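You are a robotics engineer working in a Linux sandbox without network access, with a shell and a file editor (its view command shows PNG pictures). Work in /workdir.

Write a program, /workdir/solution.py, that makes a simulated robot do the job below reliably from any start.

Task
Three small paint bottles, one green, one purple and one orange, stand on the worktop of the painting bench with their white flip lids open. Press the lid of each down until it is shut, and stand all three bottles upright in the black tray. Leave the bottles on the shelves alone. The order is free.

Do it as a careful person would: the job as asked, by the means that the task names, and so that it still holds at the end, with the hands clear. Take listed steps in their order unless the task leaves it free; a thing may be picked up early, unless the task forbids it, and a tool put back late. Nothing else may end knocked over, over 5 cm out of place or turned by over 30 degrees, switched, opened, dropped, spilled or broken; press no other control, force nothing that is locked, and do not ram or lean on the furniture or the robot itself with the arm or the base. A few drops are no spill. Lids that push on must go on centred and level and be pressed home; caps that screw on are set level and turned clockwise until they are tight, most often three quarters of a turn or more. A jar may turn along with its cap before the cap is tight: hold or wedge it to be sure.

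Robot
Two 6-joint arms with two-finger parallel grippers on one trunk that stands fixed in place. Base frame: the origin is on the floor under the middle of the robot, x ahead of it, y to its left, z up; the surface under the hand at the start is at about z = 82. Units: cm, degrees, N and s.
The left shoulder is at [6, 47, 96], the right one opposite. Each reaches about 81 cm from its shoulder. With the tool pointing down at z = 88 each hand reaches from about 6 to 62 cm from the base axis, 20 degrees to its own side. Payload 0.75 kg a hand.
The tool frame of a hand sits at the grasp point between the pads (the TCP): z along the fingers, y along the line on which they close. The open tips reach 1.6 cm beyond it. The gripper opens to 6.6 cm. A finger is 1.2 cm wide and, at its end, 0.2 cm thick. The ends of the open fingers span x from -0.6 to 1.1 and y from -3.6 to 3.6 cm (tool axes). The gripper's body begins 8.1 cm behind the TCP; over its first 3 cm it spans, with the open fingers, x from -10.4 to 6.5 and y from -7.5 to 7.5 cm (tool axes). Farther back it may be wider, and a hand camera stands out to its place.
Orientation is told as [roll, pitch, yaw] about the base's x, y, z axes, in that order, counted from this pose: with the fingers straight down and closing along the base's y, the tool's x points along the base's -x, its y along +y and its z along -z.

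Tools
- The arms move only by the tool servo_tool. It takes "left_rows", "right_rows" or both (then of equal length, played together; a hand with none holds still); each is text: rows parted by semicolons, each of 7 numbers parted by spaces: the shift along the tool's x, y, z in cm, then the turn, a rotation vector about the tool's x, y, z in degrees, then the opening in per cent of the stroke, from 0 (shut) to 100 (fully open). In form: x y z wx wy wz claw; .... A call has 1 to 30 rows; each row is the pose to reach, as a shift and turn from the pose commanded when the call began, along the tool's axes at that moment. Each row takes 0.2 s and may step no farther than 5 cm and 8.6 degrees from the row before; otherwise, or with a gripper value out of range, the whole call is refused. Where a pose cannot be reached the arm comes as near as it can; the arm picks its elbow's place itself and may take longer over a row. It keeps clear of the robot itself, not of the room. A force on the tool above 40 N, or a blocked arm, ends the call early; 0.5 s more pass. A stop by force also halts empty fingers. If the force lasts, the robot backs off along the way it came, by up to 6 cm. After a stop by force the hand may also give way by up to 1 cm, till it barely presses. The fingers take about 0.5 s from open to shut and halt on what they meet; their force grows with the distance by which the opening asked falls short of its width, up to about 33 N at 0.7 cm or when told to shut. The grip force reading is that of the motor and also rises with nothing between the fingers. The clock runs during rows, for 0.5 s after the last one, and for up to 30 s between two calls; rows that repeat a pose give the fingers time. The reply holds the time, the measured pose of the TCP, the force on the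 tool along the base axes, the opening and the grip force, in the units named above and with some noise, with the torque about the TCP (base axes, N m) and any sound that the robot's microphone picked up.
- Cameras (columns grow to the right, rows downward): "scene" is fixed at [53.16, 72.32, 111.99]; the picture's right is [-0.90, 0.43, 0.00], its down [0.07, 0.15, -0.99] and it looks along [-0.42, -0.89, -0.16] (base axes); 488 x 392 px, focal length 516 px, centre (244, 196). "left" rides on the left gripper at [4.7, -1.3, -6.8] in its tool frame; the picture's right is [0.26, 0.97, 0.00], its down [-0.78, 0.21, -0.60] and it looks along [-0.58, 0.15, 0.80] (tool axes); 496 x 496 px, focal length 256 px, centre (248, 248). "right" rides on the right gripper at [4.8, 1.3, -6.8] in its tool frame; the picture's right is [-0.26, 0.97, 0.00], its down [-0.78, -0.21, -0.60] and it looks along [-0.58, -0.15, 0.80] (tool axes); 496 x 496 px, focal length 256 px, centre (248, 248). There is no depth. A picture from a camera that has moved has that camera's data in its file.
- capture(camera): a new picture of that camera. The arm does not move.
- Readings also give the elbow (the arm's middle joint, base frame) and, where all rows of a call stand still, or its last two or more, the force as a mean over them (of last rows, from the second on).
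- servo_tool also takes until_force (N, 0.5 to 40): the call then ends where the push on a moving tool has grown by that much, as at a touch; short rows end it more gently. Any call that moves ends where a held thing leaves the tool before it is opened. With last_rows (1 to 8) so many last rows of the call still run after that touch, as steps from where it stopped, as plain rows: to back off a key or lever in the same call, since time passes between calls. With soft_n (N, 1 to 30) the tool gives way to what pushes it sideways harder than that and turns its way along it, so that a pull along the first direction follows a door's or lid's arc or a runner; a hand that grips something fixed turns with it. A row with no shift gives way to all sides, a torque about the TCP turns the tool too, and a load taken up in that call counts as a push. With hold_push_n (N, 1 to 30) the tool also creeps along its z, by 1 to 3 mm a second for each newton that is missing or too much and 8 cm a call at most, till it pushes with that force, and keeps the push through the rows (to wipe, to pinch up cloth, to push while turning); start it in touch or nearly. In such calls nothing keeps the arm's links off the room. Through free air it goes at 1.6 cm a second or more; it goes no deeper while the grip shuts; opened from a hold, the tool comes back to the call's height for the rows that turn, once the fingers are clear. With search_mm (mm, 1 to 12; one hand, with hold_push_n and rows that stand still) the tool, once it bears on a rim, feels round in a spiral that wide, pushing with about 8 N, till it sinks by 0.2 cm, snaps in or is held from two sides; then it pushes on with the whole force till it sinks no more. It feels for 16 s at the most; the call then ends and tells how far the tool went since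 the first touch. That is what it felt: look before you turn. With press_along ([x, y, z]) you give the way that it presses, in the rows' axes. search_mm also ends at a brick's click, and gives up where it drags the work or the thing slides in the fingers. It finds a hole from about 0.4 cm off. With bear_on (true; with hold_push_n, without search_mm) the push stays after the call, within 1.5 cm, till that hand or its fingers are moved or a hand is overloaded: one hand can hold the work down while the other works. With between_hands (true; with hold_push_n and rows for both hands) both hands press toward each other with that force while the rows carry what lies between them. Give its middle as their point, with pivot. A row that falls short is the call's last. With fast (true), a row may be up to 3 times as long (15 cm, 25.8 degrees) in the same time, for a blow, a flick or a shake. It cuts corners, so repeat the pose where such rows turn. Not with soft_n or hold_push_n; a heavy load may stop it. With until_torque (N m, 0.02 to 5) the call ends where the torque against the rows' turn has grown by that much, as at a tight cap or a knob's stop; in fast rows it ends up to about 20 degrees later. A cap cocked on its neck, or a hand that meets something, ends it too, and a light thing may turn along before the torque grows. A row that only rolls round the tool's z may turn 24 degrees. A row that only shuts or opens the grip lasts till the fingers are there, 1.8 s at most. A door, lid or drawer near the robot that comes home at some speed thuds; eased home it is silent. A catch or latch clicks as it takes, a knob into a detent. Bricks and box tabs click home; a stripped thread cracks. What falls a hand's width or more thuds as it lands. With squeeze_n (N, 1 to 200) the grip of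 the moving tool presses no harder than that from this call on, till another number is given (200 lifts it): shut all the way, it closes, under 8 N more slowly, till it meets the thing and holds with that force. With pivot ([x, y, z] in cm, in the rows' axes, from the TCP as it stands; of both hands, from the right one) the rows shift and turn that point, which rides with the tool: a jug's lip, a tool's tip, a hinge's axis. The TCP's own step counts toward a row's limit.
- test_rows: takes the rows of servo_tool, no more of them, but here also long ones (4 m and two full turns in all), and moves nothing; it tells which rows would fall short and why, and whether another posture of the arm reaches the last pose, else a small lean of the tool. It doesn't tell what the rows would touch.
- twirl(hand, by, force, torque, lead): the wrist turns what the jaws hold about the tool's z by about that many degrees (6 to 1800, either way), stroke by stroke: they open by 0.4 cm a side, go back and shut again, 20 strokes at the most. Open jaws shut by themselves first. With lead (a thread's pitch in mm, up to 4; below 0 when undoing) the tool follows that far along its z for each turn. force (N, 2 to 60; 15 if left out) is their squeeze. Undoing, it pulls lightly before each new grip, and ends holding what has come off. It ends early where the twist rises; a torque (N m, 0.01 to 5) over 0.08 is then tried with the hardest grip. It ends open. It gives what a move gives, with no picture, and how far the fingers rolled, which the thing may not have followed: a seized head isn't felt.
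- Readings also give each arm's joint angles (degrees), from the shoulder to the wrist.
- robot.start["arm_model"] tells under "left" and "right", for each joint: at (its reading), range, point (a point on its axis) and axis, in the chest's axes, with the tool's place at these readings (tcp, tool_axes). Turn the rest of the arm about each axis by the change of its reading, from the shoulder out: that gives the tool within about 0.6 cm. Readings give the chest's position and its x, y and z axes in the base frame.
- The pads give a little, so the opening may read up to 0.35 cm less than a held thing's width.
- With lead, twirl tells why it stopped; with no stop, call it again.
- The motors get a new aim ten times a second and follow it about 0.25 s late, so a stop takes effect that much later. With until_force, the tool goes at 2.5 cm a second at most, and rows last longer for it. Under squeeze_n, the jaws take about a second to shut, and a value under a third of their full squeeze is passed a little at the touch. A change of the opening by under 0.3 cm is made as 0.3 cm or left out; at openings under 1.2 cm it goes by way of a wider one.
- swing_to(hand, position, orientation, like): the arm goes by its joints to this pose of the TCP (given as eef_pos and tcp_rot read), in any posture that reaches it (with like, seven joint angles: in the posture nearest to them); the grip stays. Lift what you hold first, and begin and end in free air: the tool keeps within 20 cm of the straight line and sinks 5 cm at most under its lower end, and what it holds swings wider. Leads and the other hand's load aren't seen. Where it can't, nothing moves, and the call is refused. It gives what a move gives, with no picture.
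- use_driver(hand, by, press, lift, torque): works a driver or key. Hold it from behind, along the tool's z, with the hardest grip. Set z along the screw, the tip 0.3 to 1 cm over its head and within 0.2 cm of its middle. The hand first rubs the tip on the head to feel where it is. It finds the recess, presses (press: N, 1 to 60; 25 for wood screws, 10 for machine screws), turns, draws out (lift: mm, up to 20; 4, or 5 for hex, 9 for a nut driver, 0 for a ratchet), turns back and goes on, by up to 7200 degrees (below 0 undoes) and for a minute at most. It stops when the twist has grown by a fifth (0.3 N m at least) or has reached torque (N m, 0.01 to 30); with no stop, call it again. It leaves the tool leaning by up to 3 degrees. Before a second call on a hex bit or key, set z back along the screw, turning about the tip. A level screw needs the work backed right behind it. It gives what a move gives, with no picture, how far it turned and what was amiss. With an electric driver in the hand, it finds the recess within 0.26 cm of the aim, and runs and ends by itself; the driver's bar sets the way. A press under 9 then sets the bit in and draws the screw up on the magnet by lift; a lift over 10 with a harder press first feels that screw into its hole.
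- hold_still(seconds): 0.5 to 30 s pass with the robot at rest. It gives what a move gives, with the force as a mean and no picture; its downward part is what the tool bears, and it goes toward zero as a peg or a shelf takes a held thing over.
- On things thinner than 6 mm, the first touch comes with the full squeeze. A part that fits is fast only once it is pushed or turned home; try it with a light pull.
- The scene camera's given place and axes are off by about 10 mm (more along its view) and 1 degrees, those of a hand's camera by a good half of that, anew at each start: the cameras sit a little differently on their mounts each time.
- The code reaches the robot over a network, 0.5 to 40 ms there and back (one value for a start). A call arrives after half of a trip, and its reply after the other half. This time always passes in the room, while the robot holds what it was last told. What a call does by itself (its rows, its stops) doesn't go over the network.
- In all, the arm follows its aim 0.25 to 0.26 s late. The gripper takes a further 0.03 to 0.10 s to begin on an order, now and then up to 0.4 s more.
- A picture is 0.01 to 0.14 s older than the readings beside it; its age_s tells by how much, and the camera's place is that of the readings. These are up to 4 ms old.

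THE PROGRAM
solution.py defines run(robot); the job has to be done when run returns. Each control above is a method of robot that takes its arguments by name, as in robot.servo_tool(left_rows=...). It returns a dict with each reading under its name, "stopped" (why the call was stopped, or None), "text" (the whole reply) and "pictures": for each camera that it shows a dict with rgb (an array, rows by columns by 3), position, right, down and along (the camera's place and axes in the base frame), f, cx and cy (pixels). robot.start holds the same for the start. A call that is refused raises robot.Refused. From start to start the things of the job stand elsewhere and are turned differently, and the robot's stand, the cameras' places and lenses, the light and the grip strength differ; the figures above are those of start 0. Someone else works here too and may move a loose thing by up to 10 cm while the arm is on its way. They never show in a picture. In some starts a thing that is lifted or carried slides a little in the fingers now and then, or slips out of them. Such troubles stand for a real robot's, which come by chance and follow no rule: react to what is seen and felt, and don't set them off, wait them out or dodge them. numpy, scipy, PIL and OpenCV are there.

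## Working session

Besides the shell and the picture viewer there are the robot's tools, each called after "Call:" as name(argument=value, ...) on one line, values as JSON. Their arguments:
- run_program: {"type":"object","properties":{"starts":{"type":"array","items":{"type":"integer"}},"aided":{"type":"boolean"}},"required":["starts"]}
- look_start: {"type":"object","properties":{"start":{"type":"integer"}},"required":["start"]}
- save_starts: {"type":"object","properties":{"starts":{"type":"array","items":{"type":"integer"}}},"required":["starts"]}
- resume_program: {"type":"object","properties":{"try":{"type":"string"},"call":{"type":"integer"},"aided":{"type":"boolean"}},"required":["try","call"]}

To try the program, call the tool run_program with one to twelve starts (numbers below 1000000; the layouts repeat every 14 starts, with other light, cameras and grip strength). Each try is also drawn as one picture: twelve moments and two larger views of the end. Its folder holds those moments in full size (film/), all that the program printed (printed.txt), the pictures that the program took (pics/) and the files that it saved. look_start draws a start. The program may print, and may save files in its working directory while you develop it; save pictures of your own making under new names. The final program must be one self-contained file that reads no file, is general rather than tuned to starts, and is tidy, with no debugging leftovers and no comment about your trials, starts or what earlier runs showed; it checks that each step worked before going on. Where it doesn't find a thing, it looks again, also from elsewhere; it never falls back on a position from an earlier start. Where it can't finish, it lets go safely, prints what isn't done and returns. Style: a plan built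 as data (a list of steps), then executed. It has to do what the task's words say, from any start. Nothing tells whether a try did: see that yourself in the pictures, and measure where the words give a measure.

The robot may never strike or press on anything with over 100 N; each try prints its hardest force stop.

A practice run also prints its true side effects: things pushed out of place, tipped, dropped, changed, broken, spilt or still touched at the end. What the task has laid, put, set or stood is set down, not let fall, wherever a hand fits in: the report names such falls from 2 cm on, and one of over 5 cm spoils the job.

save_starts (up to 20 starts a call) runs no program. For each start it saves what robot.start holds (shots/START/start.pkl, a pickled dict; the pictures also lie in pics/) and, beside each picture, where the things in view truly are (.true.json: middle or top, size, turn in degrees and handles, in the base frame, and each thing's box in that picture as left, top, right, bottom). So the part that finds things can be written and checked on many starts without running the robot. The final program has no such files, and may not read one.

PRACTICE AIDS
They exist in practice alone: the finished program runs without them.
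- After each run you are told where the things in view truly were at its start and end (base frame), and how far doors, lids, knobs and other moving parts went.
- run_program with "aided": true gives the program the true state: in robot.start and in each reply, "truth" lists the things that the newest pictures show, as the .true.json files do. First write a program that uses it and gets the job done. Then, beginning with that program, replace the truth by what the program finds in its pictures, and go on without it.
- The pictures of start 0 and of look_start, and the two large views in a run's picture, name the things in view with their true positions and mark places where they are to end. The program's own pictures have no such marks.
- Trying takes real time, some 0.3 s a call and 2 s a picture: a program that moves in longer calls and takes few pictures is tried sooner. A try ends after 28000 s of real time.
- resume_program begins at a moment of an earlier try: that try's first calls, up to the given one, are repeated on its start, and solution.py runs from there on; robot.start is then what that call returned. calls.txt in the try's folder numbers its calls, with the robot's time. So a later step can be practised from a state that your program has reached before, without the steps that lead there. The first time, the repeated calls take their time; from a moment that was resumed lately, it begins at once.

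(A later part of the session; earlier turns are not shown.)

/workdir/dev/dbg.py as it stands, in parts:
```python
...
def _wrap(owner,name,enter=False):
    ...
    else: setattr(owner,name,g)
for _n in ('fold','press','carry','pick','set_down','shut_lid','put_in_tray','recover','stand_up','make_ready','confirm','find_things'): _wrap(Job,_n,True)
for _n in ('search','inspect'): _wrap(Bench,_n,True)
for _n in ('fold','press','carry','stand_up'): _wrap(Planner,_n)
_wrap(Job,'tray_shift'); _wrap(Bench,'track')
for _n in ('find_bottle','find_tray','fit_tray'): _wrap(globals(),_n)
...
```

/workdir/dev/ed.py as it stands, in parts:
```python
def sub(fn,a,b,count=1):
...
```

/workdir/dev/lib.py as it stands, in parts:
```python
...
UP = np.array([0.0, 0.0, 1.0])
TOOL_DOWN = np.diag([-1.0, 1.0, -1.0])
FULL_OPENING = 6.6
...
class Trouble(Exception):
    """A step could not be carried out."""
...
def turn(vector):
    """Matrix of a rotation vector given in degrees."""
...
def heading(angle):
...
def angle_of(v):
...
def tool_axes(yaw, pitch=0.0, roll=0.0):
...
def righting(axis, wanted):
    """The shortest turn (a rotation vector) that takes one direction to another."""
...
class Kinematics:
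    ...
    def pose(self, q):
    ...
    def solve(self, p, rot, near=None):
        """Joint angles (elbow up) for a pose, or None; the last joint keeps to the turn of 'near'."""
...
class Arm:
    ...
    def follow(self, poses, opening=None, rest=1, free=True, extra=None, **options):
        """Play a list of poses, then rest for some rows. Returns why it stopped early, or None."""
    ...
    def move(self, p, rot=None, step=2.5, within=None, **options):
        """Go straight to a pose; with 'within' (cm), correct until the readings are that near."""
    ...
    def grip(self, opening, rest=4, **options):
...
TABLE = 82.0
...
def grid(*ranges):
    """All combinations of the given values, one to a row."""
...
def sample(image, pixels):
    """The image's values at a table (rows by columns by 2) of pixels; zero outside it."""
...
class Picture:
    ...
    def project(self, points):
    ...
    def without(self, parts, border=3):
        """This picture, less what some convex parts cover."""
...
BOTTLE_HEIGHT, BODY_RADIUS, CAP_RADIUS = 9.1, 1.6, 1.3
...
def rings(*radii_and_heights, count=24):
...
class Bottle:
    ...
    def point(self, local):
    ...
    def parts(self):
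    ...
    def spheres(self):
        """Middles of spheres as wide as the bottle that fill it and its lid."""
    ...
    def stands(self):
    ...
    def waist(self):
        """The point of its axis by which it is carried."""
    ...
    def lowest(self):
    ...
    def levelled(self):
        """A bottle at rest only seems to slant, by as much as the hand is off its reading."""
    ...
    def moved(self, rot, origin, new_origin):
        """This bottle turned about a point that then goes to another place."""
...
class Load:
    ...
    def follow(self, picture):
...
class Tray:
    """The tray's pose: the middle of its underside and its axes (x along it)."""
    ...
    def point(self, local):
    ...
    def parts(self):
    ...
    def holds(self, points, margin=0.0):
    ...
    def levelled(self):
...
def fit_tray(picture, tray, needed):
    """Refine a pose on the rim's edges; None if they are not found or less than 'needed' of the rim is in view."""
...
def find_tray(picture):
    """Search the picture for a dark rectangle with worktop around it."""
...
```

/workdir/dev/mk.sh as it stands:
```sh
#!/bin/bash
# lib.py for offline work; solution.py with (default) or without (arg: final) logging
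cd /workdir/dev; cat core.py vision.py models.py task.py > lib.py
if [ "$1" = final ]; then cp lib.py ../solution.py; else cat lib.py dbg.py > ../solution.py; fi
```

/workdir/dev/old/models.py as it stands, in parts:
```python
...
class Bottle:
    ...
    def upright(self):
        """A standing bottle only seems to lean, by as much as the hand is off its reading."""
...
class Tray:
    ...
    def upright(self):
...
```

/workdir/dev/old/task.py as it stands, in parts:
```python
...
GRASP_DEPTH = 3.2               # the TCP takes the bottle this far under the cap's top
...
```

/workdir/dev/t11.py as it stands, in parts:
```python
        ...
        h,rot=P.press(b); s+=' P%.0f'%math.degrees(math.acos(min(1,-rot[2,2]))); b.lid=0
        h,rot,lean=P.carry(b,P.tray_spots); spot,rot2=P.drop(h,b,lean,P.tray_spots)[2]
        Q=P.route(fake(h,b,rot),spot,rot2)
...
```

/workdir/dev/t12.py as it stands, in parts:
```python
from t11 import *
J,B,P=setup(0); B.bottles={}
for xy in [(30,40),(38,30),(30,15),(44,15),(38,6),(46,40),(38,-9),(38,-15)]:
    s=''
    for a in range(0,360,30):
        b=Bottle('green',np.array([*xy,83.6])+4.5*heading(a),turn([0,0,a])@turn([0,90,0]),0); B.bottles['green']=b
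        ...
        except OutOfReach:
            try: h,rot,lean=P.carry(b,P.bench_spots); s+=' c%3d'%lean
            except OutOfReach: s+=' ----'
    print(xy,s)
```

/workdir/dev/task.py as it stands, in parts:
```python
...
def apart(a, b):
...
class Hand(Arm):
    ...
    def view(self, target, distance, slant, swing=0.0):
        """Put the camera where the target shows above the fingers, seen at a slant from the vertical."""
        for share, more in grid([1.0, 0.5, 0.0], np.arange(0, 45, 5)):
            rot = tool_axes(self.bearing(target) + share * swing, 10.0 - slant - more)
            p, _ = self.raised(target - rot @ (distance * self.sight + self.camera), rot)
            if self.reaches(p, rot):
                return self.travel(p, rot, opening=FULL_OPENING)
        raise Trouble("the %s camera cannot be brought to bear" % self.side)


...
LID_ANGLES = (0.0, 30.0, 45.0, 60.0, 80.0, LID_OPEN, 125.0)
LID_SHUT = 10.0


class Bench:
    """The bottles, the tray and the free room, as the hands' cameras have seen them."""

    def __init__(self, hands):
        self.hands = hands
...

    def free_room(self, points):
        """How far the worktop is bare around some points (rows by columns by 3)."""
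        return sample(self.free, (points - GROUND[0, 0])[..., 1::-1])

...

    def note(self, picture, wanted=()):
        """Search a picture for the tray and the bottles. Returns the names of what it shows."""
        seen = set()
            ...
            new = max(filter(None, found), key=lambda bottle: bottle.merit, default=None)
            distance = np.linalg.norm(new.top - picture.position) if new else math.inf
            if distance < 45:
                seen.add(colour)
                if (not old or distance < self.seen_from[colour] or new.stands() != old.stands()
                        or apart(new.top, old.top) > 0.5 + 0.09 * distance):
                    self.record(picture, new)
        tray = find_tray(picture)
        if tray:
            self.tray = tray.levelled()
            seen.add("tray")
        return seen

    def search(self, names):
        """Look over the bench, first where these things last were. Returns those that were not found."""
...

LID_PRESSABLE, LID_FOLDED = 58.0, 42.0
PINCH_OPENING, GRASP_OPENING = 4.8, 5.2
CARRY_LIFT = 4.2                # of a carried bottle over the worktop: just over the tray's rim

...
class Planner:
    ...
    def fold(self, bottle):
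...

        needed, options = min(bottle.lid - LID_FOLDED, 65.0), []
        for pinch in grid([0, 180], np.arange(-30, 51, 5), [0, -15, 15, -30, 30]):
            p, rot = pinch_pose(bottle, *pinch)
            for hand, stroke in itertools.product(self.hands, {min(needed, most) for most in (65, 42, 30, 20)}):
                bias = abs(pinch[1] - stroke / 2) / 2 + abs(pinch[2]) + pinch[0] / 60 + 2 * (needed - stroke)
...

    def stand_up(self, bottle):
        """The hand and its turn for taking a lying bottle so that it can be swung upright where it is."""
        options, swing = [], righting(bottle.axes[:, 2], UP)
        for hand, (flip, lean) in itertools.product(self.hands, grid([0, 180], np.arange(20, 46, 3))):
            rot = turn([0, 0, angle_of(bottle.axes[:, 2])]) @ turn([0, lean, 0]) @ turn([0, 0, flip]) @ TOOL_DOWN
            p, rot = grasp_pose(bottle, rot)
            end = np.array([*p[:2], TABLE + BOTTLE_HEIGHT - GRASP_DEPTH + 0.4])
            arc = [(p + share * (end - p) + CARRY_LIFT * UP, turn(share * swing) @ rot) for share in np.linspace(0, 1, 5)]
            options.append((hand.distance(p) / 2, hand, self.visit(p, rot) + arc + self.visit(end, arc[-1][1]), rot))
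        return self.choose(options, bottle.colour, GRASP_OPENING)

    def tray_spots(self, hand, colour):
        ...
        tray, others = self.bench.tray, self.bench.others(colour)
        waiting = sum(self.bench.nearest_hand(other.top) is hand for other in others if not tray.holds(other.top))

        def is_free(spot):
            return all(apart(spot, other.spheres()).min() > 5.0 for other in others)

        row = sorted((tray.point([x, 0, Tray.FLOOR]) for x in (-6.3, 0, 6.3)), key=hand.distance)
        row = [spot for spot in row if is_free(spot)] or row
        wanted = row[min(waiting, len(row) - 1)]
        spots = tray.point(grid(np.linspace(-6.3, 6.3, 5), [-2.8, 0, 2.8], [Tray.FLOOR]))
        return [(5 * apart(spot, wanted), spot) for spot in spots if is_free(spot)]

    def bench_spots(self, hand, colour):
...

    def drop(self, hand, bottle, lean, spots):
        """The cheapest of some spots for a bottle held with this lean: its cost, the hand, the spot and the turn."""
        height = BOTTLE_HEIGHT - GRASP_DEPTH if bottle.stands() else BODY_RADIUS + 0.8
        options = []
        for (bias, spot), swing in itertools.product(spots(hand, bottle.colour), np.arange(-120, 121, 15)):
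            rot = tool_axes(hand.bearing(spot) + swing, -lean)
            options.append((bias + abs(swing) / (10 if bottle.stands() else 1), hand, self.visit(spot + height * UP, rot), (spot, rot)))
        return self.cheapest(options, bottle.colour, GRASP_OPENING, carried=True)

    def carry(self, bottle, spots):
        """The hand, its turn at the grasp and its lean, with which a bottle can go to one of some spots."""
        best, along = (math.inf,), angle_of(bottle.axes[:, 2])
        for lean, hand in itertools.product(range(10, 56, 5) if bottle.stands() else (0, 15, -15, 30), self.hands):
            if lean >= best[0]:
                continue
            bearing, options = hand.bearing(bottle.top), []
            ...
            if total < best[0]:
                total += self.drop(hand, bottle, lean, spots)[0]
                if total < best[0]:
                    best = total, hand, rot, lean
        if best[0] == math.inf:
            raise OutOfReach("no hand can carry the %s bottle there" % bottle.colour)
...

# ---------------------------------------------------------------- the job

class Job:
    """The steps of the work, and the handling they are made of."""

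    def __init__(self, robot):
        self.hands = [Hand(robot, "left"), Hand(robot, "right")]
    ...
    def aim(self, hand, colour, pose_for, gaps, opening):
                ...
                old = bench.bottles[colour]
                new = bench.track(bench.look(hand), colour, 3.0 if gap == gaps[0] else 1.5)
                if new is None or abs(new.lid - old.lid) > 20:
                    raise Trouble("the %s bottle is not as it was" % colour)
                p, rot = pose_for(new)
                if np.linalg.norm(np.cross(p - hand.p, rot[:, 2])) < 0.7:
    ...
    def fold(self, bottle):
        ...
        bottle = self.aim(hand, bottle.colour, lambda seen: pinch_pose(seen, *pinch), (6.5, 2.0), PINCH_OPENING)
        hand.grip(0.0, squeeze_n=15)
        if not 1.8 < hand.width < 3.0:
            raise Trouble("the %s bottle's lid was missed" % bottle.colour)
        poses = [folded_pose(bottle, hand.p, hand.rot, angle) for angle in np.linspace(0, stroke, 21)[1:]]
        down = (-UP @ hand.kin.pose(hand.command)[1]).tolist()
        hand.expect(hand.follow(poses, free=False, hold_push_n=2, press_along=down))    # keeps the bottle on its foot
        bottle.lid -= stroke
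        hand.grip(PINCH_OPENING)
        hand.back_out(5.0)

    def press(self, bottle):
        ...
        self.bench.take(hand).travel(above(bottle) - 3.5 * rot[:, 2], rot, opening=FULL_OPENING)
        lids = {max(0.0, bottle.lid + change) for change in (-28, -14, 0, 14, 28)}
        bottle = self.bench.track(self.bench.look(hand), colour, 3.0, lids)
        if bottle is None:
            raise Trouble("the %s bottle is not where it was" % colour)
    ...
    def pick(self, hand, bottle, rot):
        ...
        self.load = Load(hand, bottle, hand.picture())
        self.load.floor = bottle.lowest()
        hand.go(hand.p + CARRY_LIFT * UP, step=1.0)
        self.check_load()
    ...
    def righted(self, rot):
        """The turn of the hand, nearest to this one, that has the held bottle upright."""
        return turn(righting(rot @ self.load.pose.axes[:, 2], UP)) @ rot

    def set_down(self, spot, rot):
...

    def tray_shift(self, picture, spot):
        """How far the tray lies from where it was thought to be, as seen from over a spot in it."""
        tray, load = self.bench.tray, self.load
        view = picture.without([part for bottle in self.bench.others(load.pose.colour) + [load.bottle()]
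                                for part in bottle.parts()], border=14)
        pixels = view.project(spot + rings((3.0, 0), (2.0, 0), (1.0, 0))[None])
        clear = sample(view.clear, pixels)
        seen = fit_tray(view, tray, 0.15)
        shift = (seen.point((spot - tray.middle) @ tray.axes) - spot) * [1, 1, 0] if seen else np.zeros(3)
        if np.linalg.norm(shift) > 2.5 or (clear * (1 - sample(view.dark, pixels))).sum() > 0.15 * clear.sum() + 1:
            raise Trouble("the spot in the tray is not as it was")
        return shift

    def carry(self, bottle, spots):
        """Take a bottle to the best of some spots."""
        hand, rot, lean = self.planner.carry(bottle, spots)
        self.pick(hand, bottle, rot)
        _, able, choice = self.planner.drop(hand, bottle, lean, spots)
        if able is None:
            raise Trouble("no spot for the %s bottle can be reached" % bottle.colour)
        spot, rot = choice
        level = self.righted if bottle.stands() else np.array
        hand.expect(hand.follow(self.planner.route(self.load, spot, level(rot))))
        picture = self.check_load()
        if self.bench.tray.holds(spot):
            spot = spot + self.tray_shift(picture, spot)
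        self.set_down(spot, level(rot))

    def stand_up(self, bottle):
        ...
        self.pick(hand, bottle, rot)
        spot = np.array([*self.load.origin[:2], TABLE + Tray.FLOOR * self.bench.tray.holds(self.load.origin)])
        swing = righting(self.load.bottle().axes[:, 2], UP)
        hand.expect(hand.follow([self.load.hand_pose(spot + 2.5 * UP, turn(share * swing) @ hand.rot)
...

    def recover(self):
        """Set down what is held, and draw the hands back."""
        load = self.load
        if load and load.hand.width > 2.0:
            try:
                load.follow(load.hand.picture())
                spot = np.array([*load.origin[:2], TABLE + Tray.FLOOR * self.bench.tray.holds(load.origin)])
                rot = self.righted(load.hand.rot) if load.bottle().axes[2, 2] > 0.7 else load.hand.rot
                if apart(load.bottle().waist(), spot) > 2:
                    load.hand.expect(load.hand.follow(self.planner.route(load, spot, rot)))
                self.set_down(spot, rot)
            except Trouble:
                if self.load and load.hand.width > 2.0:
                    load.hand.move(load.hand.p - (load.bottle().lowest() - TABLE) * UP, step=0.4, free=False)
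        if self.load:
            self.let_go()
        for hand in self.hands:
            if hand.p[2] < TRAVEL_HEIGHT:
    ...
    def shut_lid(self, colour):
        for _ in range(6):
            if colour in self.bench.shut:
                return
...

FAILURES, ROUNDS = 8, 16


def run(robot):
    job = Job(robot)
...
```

```bash
cd /workdir/dev; cp task.py old/task_b.py; cat ed.py; cat > /tmp/p1.py <<'EOF'
import sys; sys.path.insert(0,'/workdir/dev')
from ed import sub
T='task.py'
# ---- view prefers a bent elbow
sub(T,'''        for share, more in grid([1.0, 0.5, 0.0], np.arange(0, 45, 5)):
            rot = tool_axes(self.bearing(target) + share * swing, 10.0 - slant - more)
            p, _ = self.raised(target - rot @ (distance * self.sight + self.camera), rot)
            if self.reaches(p, rot):
                return self.travel(p, rot, opening=FULL_OPENING)
''','''        for elbow, share, more in grid([52.0, 0.0], [1.0, 0.5, 0.0], np.arange(0, 45, 5)):
            rot = tool_axes(self.bearing(target) + share * swing, 10.0 - slant - more)
            p, _ = self.raised(target - rot @ (distance * self.sight + self.camera), rot)
            if self.reaches(p, rot) and self.kin.solve(p, rot)[2] > elbow:
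                return self.travel(p, rot, opening=FULL_OPENING)
''')
# ---- tray: closest view wins
sub(T,'''        tray = find_tray(picture)
        if tray:
            self.tray = tray.levelled()
            seen.add("tray")
        return seen
''','''        tray = find_tray(picture)
        if tray:
            seen.add("tray")
            if not self.tray or self.is_news("tray", picture, self.tray.middle, tray.middle):
                self.record_tray(picture, tray)
        return seen
''')
sub(T,'''            distance = np.linalg.norm(new.top - picture.position) if new else math.inf
            if distance < 45:
                seen.add(colour)
                if (not old or distance < self.seen_from[colour] or new.stands() != old.stands()
                        or apart(new.top, old.top) > 0.5 + 0.09 * distance):
                    self.record(picture, new)
''','''            if new and np.linalg.norm(new.top - picture.position) < 45:
                seen.add(colour)
                if not old or new.stands() != old.stands() or self.is_news(colour, picture, old.top, new.top):
                    self.record(picture, new)
''')
sub(T,'''    def note(self, picture, wanted=()):
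''','''    def record_tray(self, picture, tray):
        self.tray = tray.levelled()
        self.seen_from["tray"] = np.linalg.norm(tray.middle - picture.position)

    def is_news(self, name, picture, old, new):
        """Whether a thing is seen from nearer than before, or too far from its old place for an error of sight."""
        distance = np.linalg.norm(new - picture.position)
        return distance < self.seen_from[name] or apart(new, old) > 0.5 + 0.09 * distance

    def note(self, picture, wanted=()):
''')
# ---- fold
sub(T,'''        needed, options = min(bottle.lid - LID_FOLDED, 65.0), []
''','''        needed, options = bottle.lid - LID_FOLDED, []
        needed /= math.ceil(needed / LONGEST_STROKE)
''')
sub(T,'''{min(needed, most) for most in (65, 42, 30, 20)}''','''{needed, min(needed, 20.0)}''')
sub(T,'''LID_PRESSABLE, LID_FOLDED = 58.0, 42.0
''','''LID_PRESSABLE, LID_FOLDED = 58.0, 42.0
LONGEST_STROKE = 33.0           # over a wider turn the hand strays from its reading enough to lift the bottle
''')
sub(T,'''                new = bench.track(bench.look(hand), colour, 3.0 if gap == gaps[0] else 1.5)
                if new is None or abs(new.lid - old.lid) > 20:
                    raise Trouble("the %s bottle is not as it was" % colour)
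''','''                first = gap == gaps[0]
                new = bench.track(bench.look(hand), colour, 3.0 if first else 1.5, lids_near(old.lid, 1) if first else None)
                if new is None:
                    raise Trouble("the %s bottle is not where it was" % colour)
''')
sub(T,'''        hand.grip(0.0, squeeze_n=15)
        if not 1.8 < hand.width < 3.0:
            raise Trouble("the %s bottle's lid was missed" % bottle.colour)
        poses = [folded_pose(bottle, hand.p, hand.rot, angle) for angle in np.linspace(0, stroke, 21)[1:]]
        down = (-UP @ hand.kin.pose(hand.command)[1]).tolist()
        hand.expect(hand.follow(poses, free=False, hold_push_n=2, press_along=down))    # keeps the bottle on its foot
        bottle.lid -= stroke
        hand.grip(PINCH_OPENING)
        hand.back_out(5.0)
''','''        stroke = min(stroke, bottle.lid - LID_FOLDED + 7)
        if stroke > 5:
            hand.grip(0.0, squeeze_n=15)
            if not 1.8 < hand.width < 3.0:
                raise Trouble("the %s bottle's lid was missed" % bottle.colour)
            arc = [folded_pose(bottle, hand.p, hand.rot, angle) for angle in np.linspace(0, stroke, 10)[1:]]
            sinking = np.linspace(0.15, 0.55, len(arc))     # keeps the bottle on its foot
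            hand.expect(hand.follow([(p - sink * UP, rot) for (p, rot), sink in zip(arc, sinking)], free=False))
            bottle.lid -= stroke
            hand.grip(PINCH_OPENING)
        hand.back_out(5.0)
''')
sub(T,'''        lids = {max(0.0, bottle.lid + change) for change in (-28, -14, 0, 14, 28)}
        bottle = self.bench.track(self.bench.look(hand), colour, 3.0, lids)
''','''        bottle = self.bench.track(self.bench.look(hand), colour, 3.0, lids_near(bottle.lid, 2))
''')
sub(T,'''LID_SHUT = 10.0

''','''LID_SHUT = 10.0


def lids_near(angle, count):
    return {max(0.0, angle + 14.0 * k) for k in range(-count, count + 1)}

''')
sub(T,'''        for _ in range(6):
            if colour in self.bench.shut:''','''        for _ in range(8):
            if colour in self.bench.shut:''')
# ---- planner: standing up, drop
sub(T,'''    def stand_up(self, bottle):
        """The hand and its turn for taking a lying bottle so that it can be swung upright where it is."""
        options, swing = [], righting(bottle.axes[:, 2], UP)
        for hand, (flip, lean) in itertools.product(self.hands, grid([0, 180], np.arange(20, 46, 3))):
            rot = turn([0, 0, angle_of(bottle.axes[:, 2])]) @ turn([0, lean, 0]) @ turn([0, 0, flip]) @ TOOL_DOWN
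            p, rot = grasp_pose(bottle, rot)
            end = np.array([*p[:2], TABLE + BOTTLE_HEIGHT - GRASP_DEPTH + 0.4])
            arc = [(p + share * (end - p) + CARRY_LIFT * UP, turn(share * swing) @ rot) for share in np.linspace(0, 1, 5)]
            options.append((hand.distance(p) / 2, hand, self.visit(p, rot) + arc + self.visit(end, arc[-1][1]), rot))
        return self.choose(options, bottle.colour, GRASP_OPENING)
''','''    def ways_up(self, bottle, hands, leans):
        """Options for taking a lying bottle and swinging it upright where it is."""
        swing, along = righting(bottle.axes[:, 2], UP), turn([0, 0, angle_of(bottle.axes[:, 2])])
        for hand, (flip, lean) in itertools.product(hands, grid([0, 180], leans)):
            p, rot = grasp_pose(bottle, along @ turn([0, lean, 0]) @ turn([0, 0, flip]) @ TOOL_DOWN)
            end = np.array([*p[:2], TABLE + BOTTLE_HEIGHT - GRASP_DEPTH + 0.4])
            arc = [(p + share * (end - p) + CARRY_LIFT * UP, turn(share * swing) @ rot) for share in np.linspace(0, 1, 5)]
            yield hand.distance(p) / 2, hand, self.visit(p, rot) + arc + self.visit(end, arc[-1][1]), rot

    def stand_up(self, bottle):
        """The hand and its turn at the grasp for standing a bottle up."""
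        return self.choose(self.ways_up(bottle, self.hands, np.arange(20, 46, 3)), bottle.colour, GRASP_OPENING)
''')
sub(T,'''    def drop(self, hand, bottle, lean, spots):
        """The cheapest of some spots for a bottle held with this lean: its cost, the hand, the spot and the turn."""
        height = BOTTLE_HEIGHT - GRASP_DEPTH if bottle.stands() else BODY_RADIUS + 0.8
        options = []
        for (bias, spot), swing in itertools.product(spots(hand, bottle.colour), np.arange(-120, 121, 15)):
            rot = tool_axes(hand.bearing(spot) + swing, -lean)
            options.append((bias + abs(swing) / (10 if bottle.stands() else 1), hand, self.visit(spot + height * UP, rot), (spot, rot)))
        return self.cheapest(options, bottle.colour, GRASP_OPENING, carried=True)

    def carry(self, bottle, spots):
        """The hand, its turn at the grasp and its lean, with which a bottle can go to one of some spots."""
        best, along = (math.inf,), angle_of(bottle.axes[:, 2])
''','''    def drop(self, hand, bottle, rot, spots):
        """The cheapest of some spots for a bottle that is taken with this turn: the cost, the spot and the turn there.

        A lying bottle is laid across the arm's bearing, so that it can be stood up next.
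        """
        options, foot = [], np.array([*bottle.waist()[:2], bottle.lowest()])
        front = angle_of(-rot[:, 0] if bottle.stands() else bottle.axes[:, 2])
        swings = np.arange(-120, 121, 15) if bottle.stands() else (-95, -70, 70, 95)
        for (bias, spot), swing in itertools.product(spots(hand, bottle.colour), swings):
            yaw = turn([0, 0, hand.bearing(spot) + swing - front])
            there = bottle.moved(yaw, foot, spot)
            if not bottle.stands():
                bias += self.cheapest(self.ways_up(there, [hand], [32]), bottle.colour, GRASP_OPENING, carried=True)[0]
            options.append((bias + abs(swing) / 10, hand, self.visit(*grasp_pose(there, yaw @ rot)), (spot, yaw @ rot)))
        total, _, choice = self.cheapest(options, bottle.colour, GRASP_OPENING, carried=True)
        return total, choice

    def carry(self, bottle, spots):
        """The hand and its turn at the grasp with which a bottle can go to one of some spots."""
        best, along = (math.inf,), angle_of(bottle.axes[:, 2])
''')
sub(T,'''            if lean >= best[0]:
                continue''','''            if abs(lean) >= best[0]:
                continue''')
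sub(T,'''                total += self.drop(hand, bottle, lean, spots)[0]
                if total < best[0]:
                    best = total, hand, rot, lean
''','''                total += self.drop(hand, bottle, rot, spots)[0]
                if total < best[0]:
                    best = total, hand, rot
''')
# ---- job: carry, recover
sub(T,'''        self.load.floor = bottle.lowest()
''','')
sub(T,'''    def tray_shift(self, picture, spot):
        """How far the tray lies from where it was thought to be, as seen from over a spot in it."""
        tray, load = self.bench.tray, self.load
        view = picture.without([part for bottle in self.bench.others(load.pose.colour) + [load.bottle()]
                                for part in bottle.parts()], border=14)
        pixels = view.project(spot + rings((3.0, 0), (2.0, 0), (1.0, 0))[None])
        clear = sample(view.clear, pixels)
        seen = fit_tray(view, tray, 0.15)
        shift = (seen.point((spot - tray.middle) @ tray.axes) - spot) * [1, 1, 0] if seen else np.zeros(3)
        if np.linalg.norm(shift) > 2.5 or (clear * (1 - sample(view.dark, pixels))).sum() > 0.15 * clear.sum() + 1:
            raise Trouble("the spot in the tray is not as it was")
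        return shift

    def carry(self, bottle, spots):
        """Take a bottle to the best of some spots."""
        hand, rot, lean = self.planner.carry(bottle, spots)
        self.pick(hand, bottle, rot)
        _, able, choice = self.planner.drop(hand, bottle, lean, spots)
        if able is None:
            raise Trouble("no spot for the %s bottle can be reached" % bottle.colour)
        spot, rot = choice
        level = self.righted if bottle.stands() else np.array
        hand.expect(hand.follow(self.planner.route(self.load, spot, level(rot))))
        picture = self.check_load()
        if self.bench.tray.holds(spot):
            spot = spot + self.tray_shift(picture, spot)
        self.set_down(spot, level(rot))
''','''    def clear_in_tray(self, picture, spot):
        """Sight the tray and the bottles in it from over a spot. Returns whether that spot is still a good one."""
        bench, colour = self.bench, self.load.pose.colour
        picture = picture.without(self.load.bottle().parts(), border=14)
        for other in bench.others(colour):
            if bench.in_tray(other):
                bench.track(picture, other.colour, 2.0)
        view = picture.without([part for other in bench.others(colour) for part in other.parts()], border=14)
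        tray = fit_tray(view, bench.tray, 0.15)
        if tray:
            bench.record_tray(view, tray)
        if not bench.tray.holds(spot, -3.2) or not bench.has_room(colour, spot, 4.5):
            return False
        pixels = view.project(spot + rings((2.6, 0), (1.8, 0), (1.0, 0))[None])
        clear = sample(view.clear, pixels)
        if (clear * (1 - sample(view.dark, pixels))).sum() > 0.15 * clear.sum() + 1:
            raise Trouble("the spot in the tray is not free")
        return True

    def carry(self, bottle, spots):
        """Take a bottle to the best of some spots."""
        hand, grasp = self.planner.carry(bottle, spots)
        self.pick(hand, bottle, grasp)
        for _ in range(3):
            _, choice = self.planner.drop(hand, bottle, grasp, spots)
            if choice is None:
                break
            spot, rot = choice
            hand.expect(hand.follow(self.planner.route(self.load, spot, self.righted(rot))))
            picture = self.check_load()
            if not self.bench.tray.holds(spot) or self.clear_in_tray(picture, spot):
                return self.set_down(spot, self.righted(rot))
        raise Trouble("no spot for the %s bottle can be reached" % bottle.colour)
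''')
sub(T,'''        """The turn of the hand, nearest to this one, that has the held bottle upright."""
        return turn(righting(rot @ self.load.pose.axes[:, 2], UP)) @ rot
''','''        """The turn of the hand, nearest to this one, that has the held bottle upright, or level if it rather lies."""
        axis = rot @ self.load.pose.axes[:, 2]
        return turn(righting(axis, UP if axis[2] > 0.55 else heading(angle_of(axis)))) @ rot
''')
sub(T,'''        def is_free(spot):
            return all(apart(spot, other.spheres()).min() > 5.0 for other in others)

        row = sorted((tray.point([x, 0, Tray.FLOOR]) for x in (-6.3, 0, 6.3)), key=hand.distance)
        row = [spot for spot in row if is_free(spot)] or row
        wanted = row[min(waiting, len(row) - 1)]
        spots = tray.point(grid(np.linspace(-6.3, 6.3, 5), [-2.8, 0, 2.8], [Tray.FLOOR]))
        return [(5 * apart(spot, wanted), spot) for spot in spots if is_free(spot)]
''','''        row = sorted((tray.point([x, 0, Tray.FLOOR]) for x in (-6.3, 0, 6.3)), key=hand.distance)
        row = [spot for spot in row if self.bench.has_room(colour, spot, 4.0)] or row
        wanted = row[min(waiting, len(row) - 1)]
        spots = tray.point(grid(np.linspace(-6.3, 6.3, 7), [-2.8, 0, 2.8], [Tray.FLOOR]))
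        return [(5 * apart(spot, wanted), spot) for spot in spots if self.bench.has_room(colour, spot, 5.2)]
''')
sub(T,'''        waiting = sum(self.bench.nearest_hand(other.top) is hand for other in others if not tray.holds(other.top))

''','''        waiting = sum(self.bench.nearest_hand(other.top) is hand for other in others if not tray.holds(other.top))
''')
sub(T,'''    def free_room(self, points):
''','''    def has_room(self, colour, spot, gap):
        return all(apart(spot, other.spheres()).min() > gap for other in self.others(colour))

    def floor(self, p):
        """The spot on the worktop or in the tray under a point."""
        return np.array([*p[:2], TABLE + Tray.FLOOR * self.tray.holds(p)])

    def free_room(self, points):
''')
sub(T,'''        spot = np.array([*self.load.origin[:2], TABLE + Tray.FLOOR * self.bench.tray.holds(self.load.origin)])
''','''        spot = self.bench.floor(self.load.origin)
''')
sub(T,'''    def recover(self):
        """Set down what is held, and draw the hands back."""
        load = self.load
        if load and load.hand.width > 2.0:
            try:
                load.follow(load.hand.picture())
                spot = np.array([*load.origin[:2], TABLE + Tray.FLOOR * self.bench.tray.holds(load.origin)])
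                rot = self.righted(load.hand.rot) if load.bottle().axes[2, 2] > 0.7 else load.hand.rot
                if apart(load.bottle().waist(), spot) > 2:
                    load.hand.expect(load.hand.follow(self.planner.route(load, spot, rot)))
                self.set_down(spot, rot)
            except Trouble:
                if self.load and load.hand.width > 2.0:
                    load.hand.move(load.hand.p - (load.bottle().lowest() - TABLE) * UP, step=0.4, free=False)
        if self.load:
            self.let_go()
''','''    def put_back(self):
        """Set the held bottle down where it was taken, or else on a roomy spot of the worktop."""
        load, hand = self.load, self.load.hand
        spots = [spot for _, spot in self.planner.bench_spots(hand, load.pose.colour)]
        spots = [self.bench.floor(load.origin)] * 2 + sorted(spots, key=lambda spot: apart(spot, hand.p))[:3]
        for spot in spots:
            if not self.load or hand.width < 2.0:
                break
            load.follow(hand.picture())
            rot = self.righted(turn([0, 0, hand.bearing(spot) - hand.bearing(hand.p)]) @ hand.rot)
            try:
                if apart(load.bottle().waist(), spot) > 2:
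                    hand.expect(hand.follow(self.planner.route(load, spot, rot)))
                self.set_down(spot, rot)
            except Trouble as trouble:
                print("put_back: %s" % trouble)
        if self.load and hand.width > 2.0:
            hand.move(hand.p - (load.bottle().lowest() - self.bench.floor(hand.p)[2]) * UP, step=0.4, free=False)
        if self.load:
            self.let_go()

    def recover(self):
        """Set down what is held, and draw the hands back."""
        if self.load:
            self.put_back()
''')
sub(T,'''FAILURES, ROUNDS = 8, 16


def run''','''def run''')
sub(T,'''# ---------------------------------------------------------------- the job

''','''# ---------------------------------------------------------------- the job

FAILURES, ROUNDS = 8, 16        # a bottle is given up after so many failed steps, the job after so many plans


''')
sub('dbg.py',"_wrap(Job,'tray_shift')","_wrap(Job,'clear_in_tray'); _wrap(Bench,'record_tray')")
sub('dbg.py',"'put_in_tray','recover'","'put_in_tray','put_back','recover'")
sub('t11.py',"h,rot,lean=P.carry(b,P.tray_spots); spot,rot2=P.drop(h,b,lean,P.tray_spots)[2]","h,rot=P.carry(b,P.tray_spots); lean=round(math.degrees(math.acos(min(1,-rot[2,2])))); spot,rot2=P.drop(h,b,rot,P.tray_spots)[1]")
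sub('t12.py',"h,rot,lean=P.carry(b,P.bench_spots); s+=' c%3d'%lean","t0=time.time(); h,rot=P.carry(b,P.bench_spots); s+=' c%s%2d'%(h.side[0],time.time()-t0)")
EOF
python /tmp/p1.py && ./mk.sh && python t11.py && time python t12.py
```

```text
def sub(fn,a,b,count=1):
    s=open(fn).read(); assert a in s,(fn,a); open(fn,'w').write(s.replace(a,b,count))
0  l[0 0 0]29 l[0 0 0]29 P0 l30 [ 0. -0.] n17 | r[ 0 15  0]29 r[ 0 15  0]29 P0 r10 [ 6.3 -0. ] n14 | l[ 0 15  0]29 l[ 0 15  0]29 P0 l20 [-6.3  0. ] n22 | 1.9s
1  r[ 0 10  0]29 r[ 0 10  0]29 P0 r10 [-6.3  0. ] n8 | l[ 0 15  0]29 l[ 0 15  0]29 P0 l10 [ 0. -0.] n24 | l[0 5 0]29 l[ 0 10  0]29 P0 l10 [ 6.3 -0. ] n23 | 0.8s
2  l[ 0 15  0]29 l[ 0 15  0]29 P0 l20 [ 0. -0.] n13 | l[ 0 15  0]29 l[ 0 15  0]29 P0 l10 [6.3 0. ] n17 | r[ 0 15  0]29 r[ 0 15  0]29 P0 r10 [-6.3 -0. ] n22 | 1.2s
3  l[ 0 15 15]29 l[ 0 10 15]29 P10 l40 [0. 0.] n16 | r[0 5 0]29 r[0 5 0]29 P0 r10 [-6.3  0. ] n16 | l[ 0 15  0]29 l[ 0 15  0]29 P0 l25 [6.3 2.8] n24 | 3.0s
4  l[ 0 40  0]29 l[ 0 40  0]29 P20 r30 [0. 0.] n16 | l[ 0 15  0]29 l[ 0 15  0]29 P0 l25 [-6.3 -2.8] n16 | r[ 0 15  0]29 r[ 0 15  0]29 P0 r10 [6.3 0. ] n19 | 2.6s
5  r[180  15   0]29 r[180  15   0]29 P0 r10 [-6.3 -0. ] n10 | l[0 0 0]29 l[0 5 0]29 P0 l15 [-0.   2.8] n21 | l[ 0 15  0]29 l[ 0 15  0]29 P0 l10 [6.3 2.8] n24 | 1.5s
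6  l[ 0 15  0]29 l[ 0 15  0]29 P0 r10 [0. 0.] n14 | r[180  15   0]29 r[180  15   0]29 P0 r10 [-6.3  0. ] n17 | l[ 0 15  0]29 l[ 0 15  0]29 P0 l25 [ 6.3 -0. ] n23 | 1.1s
7  r[180  15   0]29 r[180  15   0]29 P0 r10 [ 6.3 -0. ] n13 | l[ 0 15  0]29 l[ 0 15  0]29 P0 l10 [0. 0.] n18 | l[ 0 15  0]29 l[ 0 15  0]29 P0 l10 [-6.3  0. ] n17 | 0.9s
8  l[ 0 15  0]29 l[ 0 15  0]29 P0 l15 [ 0. -0.] n14 | r[ 0 15  0]29 r[ 0 15  0]29 P0 r10 [-6.3  0. ] n17 | l[180  15   0]29 l[180  15   0]29 P0 l10 [6.3 0. ] n20 | 1.1s
9  l[0 0 0]29 l[0 5 0]29 P0 l25 [0. 0.] n21 | r[ 0 15  0]29 r[ 0 15  0]29 P0 r10 [ 6.3 -0. ] n18 | l[ 0 15  0]29 l[ 0 15  0]29 P0 l15 [-6.3  0. ] n18 | 1.5s
10  l[ 0 15  0]29 l[ 0 15  0]29 P0 l10 [0. 0.] n19 | r[ 0 15  0]29 r[ 0 15  0]29 P0 r10 [-6.3  0. ] n19 | l[ 0 15  0]29 l[ 0 15  0]29 P0 l10 [ 6.3 -0. ] n19 | 0.7s
11  r[0 5 0]29 r[0 5 0]29 P0 r10 [6.3 0. ] n10 | l[ 0 15  0]29 l[ 0 15  0]29 P0 l15 [0. 0.] n14 | l[180  35   0]29 l[180  35   0]29 P10 l10 [-6.3 -0. ] n12 | 1.1s
12  r[ 0 15  0]29 r[ 0 15  0]29 P0 r10 [ 6.3 -0. ] n13 | l[ 0 15  0]29 l[ 0 15  0]29 P0 l30 [0. 0.] n23 | l[ 0 15  0]29 l[ 0 15  0]29 P0 l15 [-6.3  0. ] n20 | 1.6s
13  r[ 0 15  0]29 r[ 0 15  0]29 P0 r10 [-6.3 -0. ] n7 | l[  0 -15   0]29 l[  0 -15   0]29 P10 l15 [0. 0.] n20 | l[ 0 15  0]29 l[ 0 15  0]29 P0 l10 [6.3 0. ] n21 | 0.9s
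(30, 40)  l35+ l32+ l32+ l32+ l32+ l35- l35- l32+ l32+ l32+ l32+ l35+
(38, 30)  l32+ l32+ l32+ l32+ cl 0 cl 0 cl 1 l32+ l32+ l32+ l32+ cl 0
(30, 15)  l32+ l32+ l35+ cl 1 cl 0 cl 0 l38- l32+ l26+ l26+ cl 0 l26+
(44, 15)  cl 0 l26+ l38+ cl 0 cl 0 cl 0 cl 0 cl 0 l26+ l23+ cl 0 cl 0
(38, 6)  cl 0 cl 1 cl 1 cl 1 cl 0 cl 0 cl 1 l38+ l23+ cl 1 cl 0 cl 0
(46, 40)  l29+ l32+ l32+ l32+ l38+ cl 0 cl 0 cl 1 l32+ l32+ l32+ l29+
(38, -9)  cr 0 cr 0 cr 0 cr 0 cr 0 cr 0 cr 0 cr 0 cr 0 cr 0 cr 0 cr 0
(38, -15)  cr 0 cr 0 cr 0 cr 0 cr 0 cr 0 cr 0 cr 0 cr 0 cr 0 cr 0 cr 0
real	0m46.387s
user	0m46.094s
sys	0m0.067s
```

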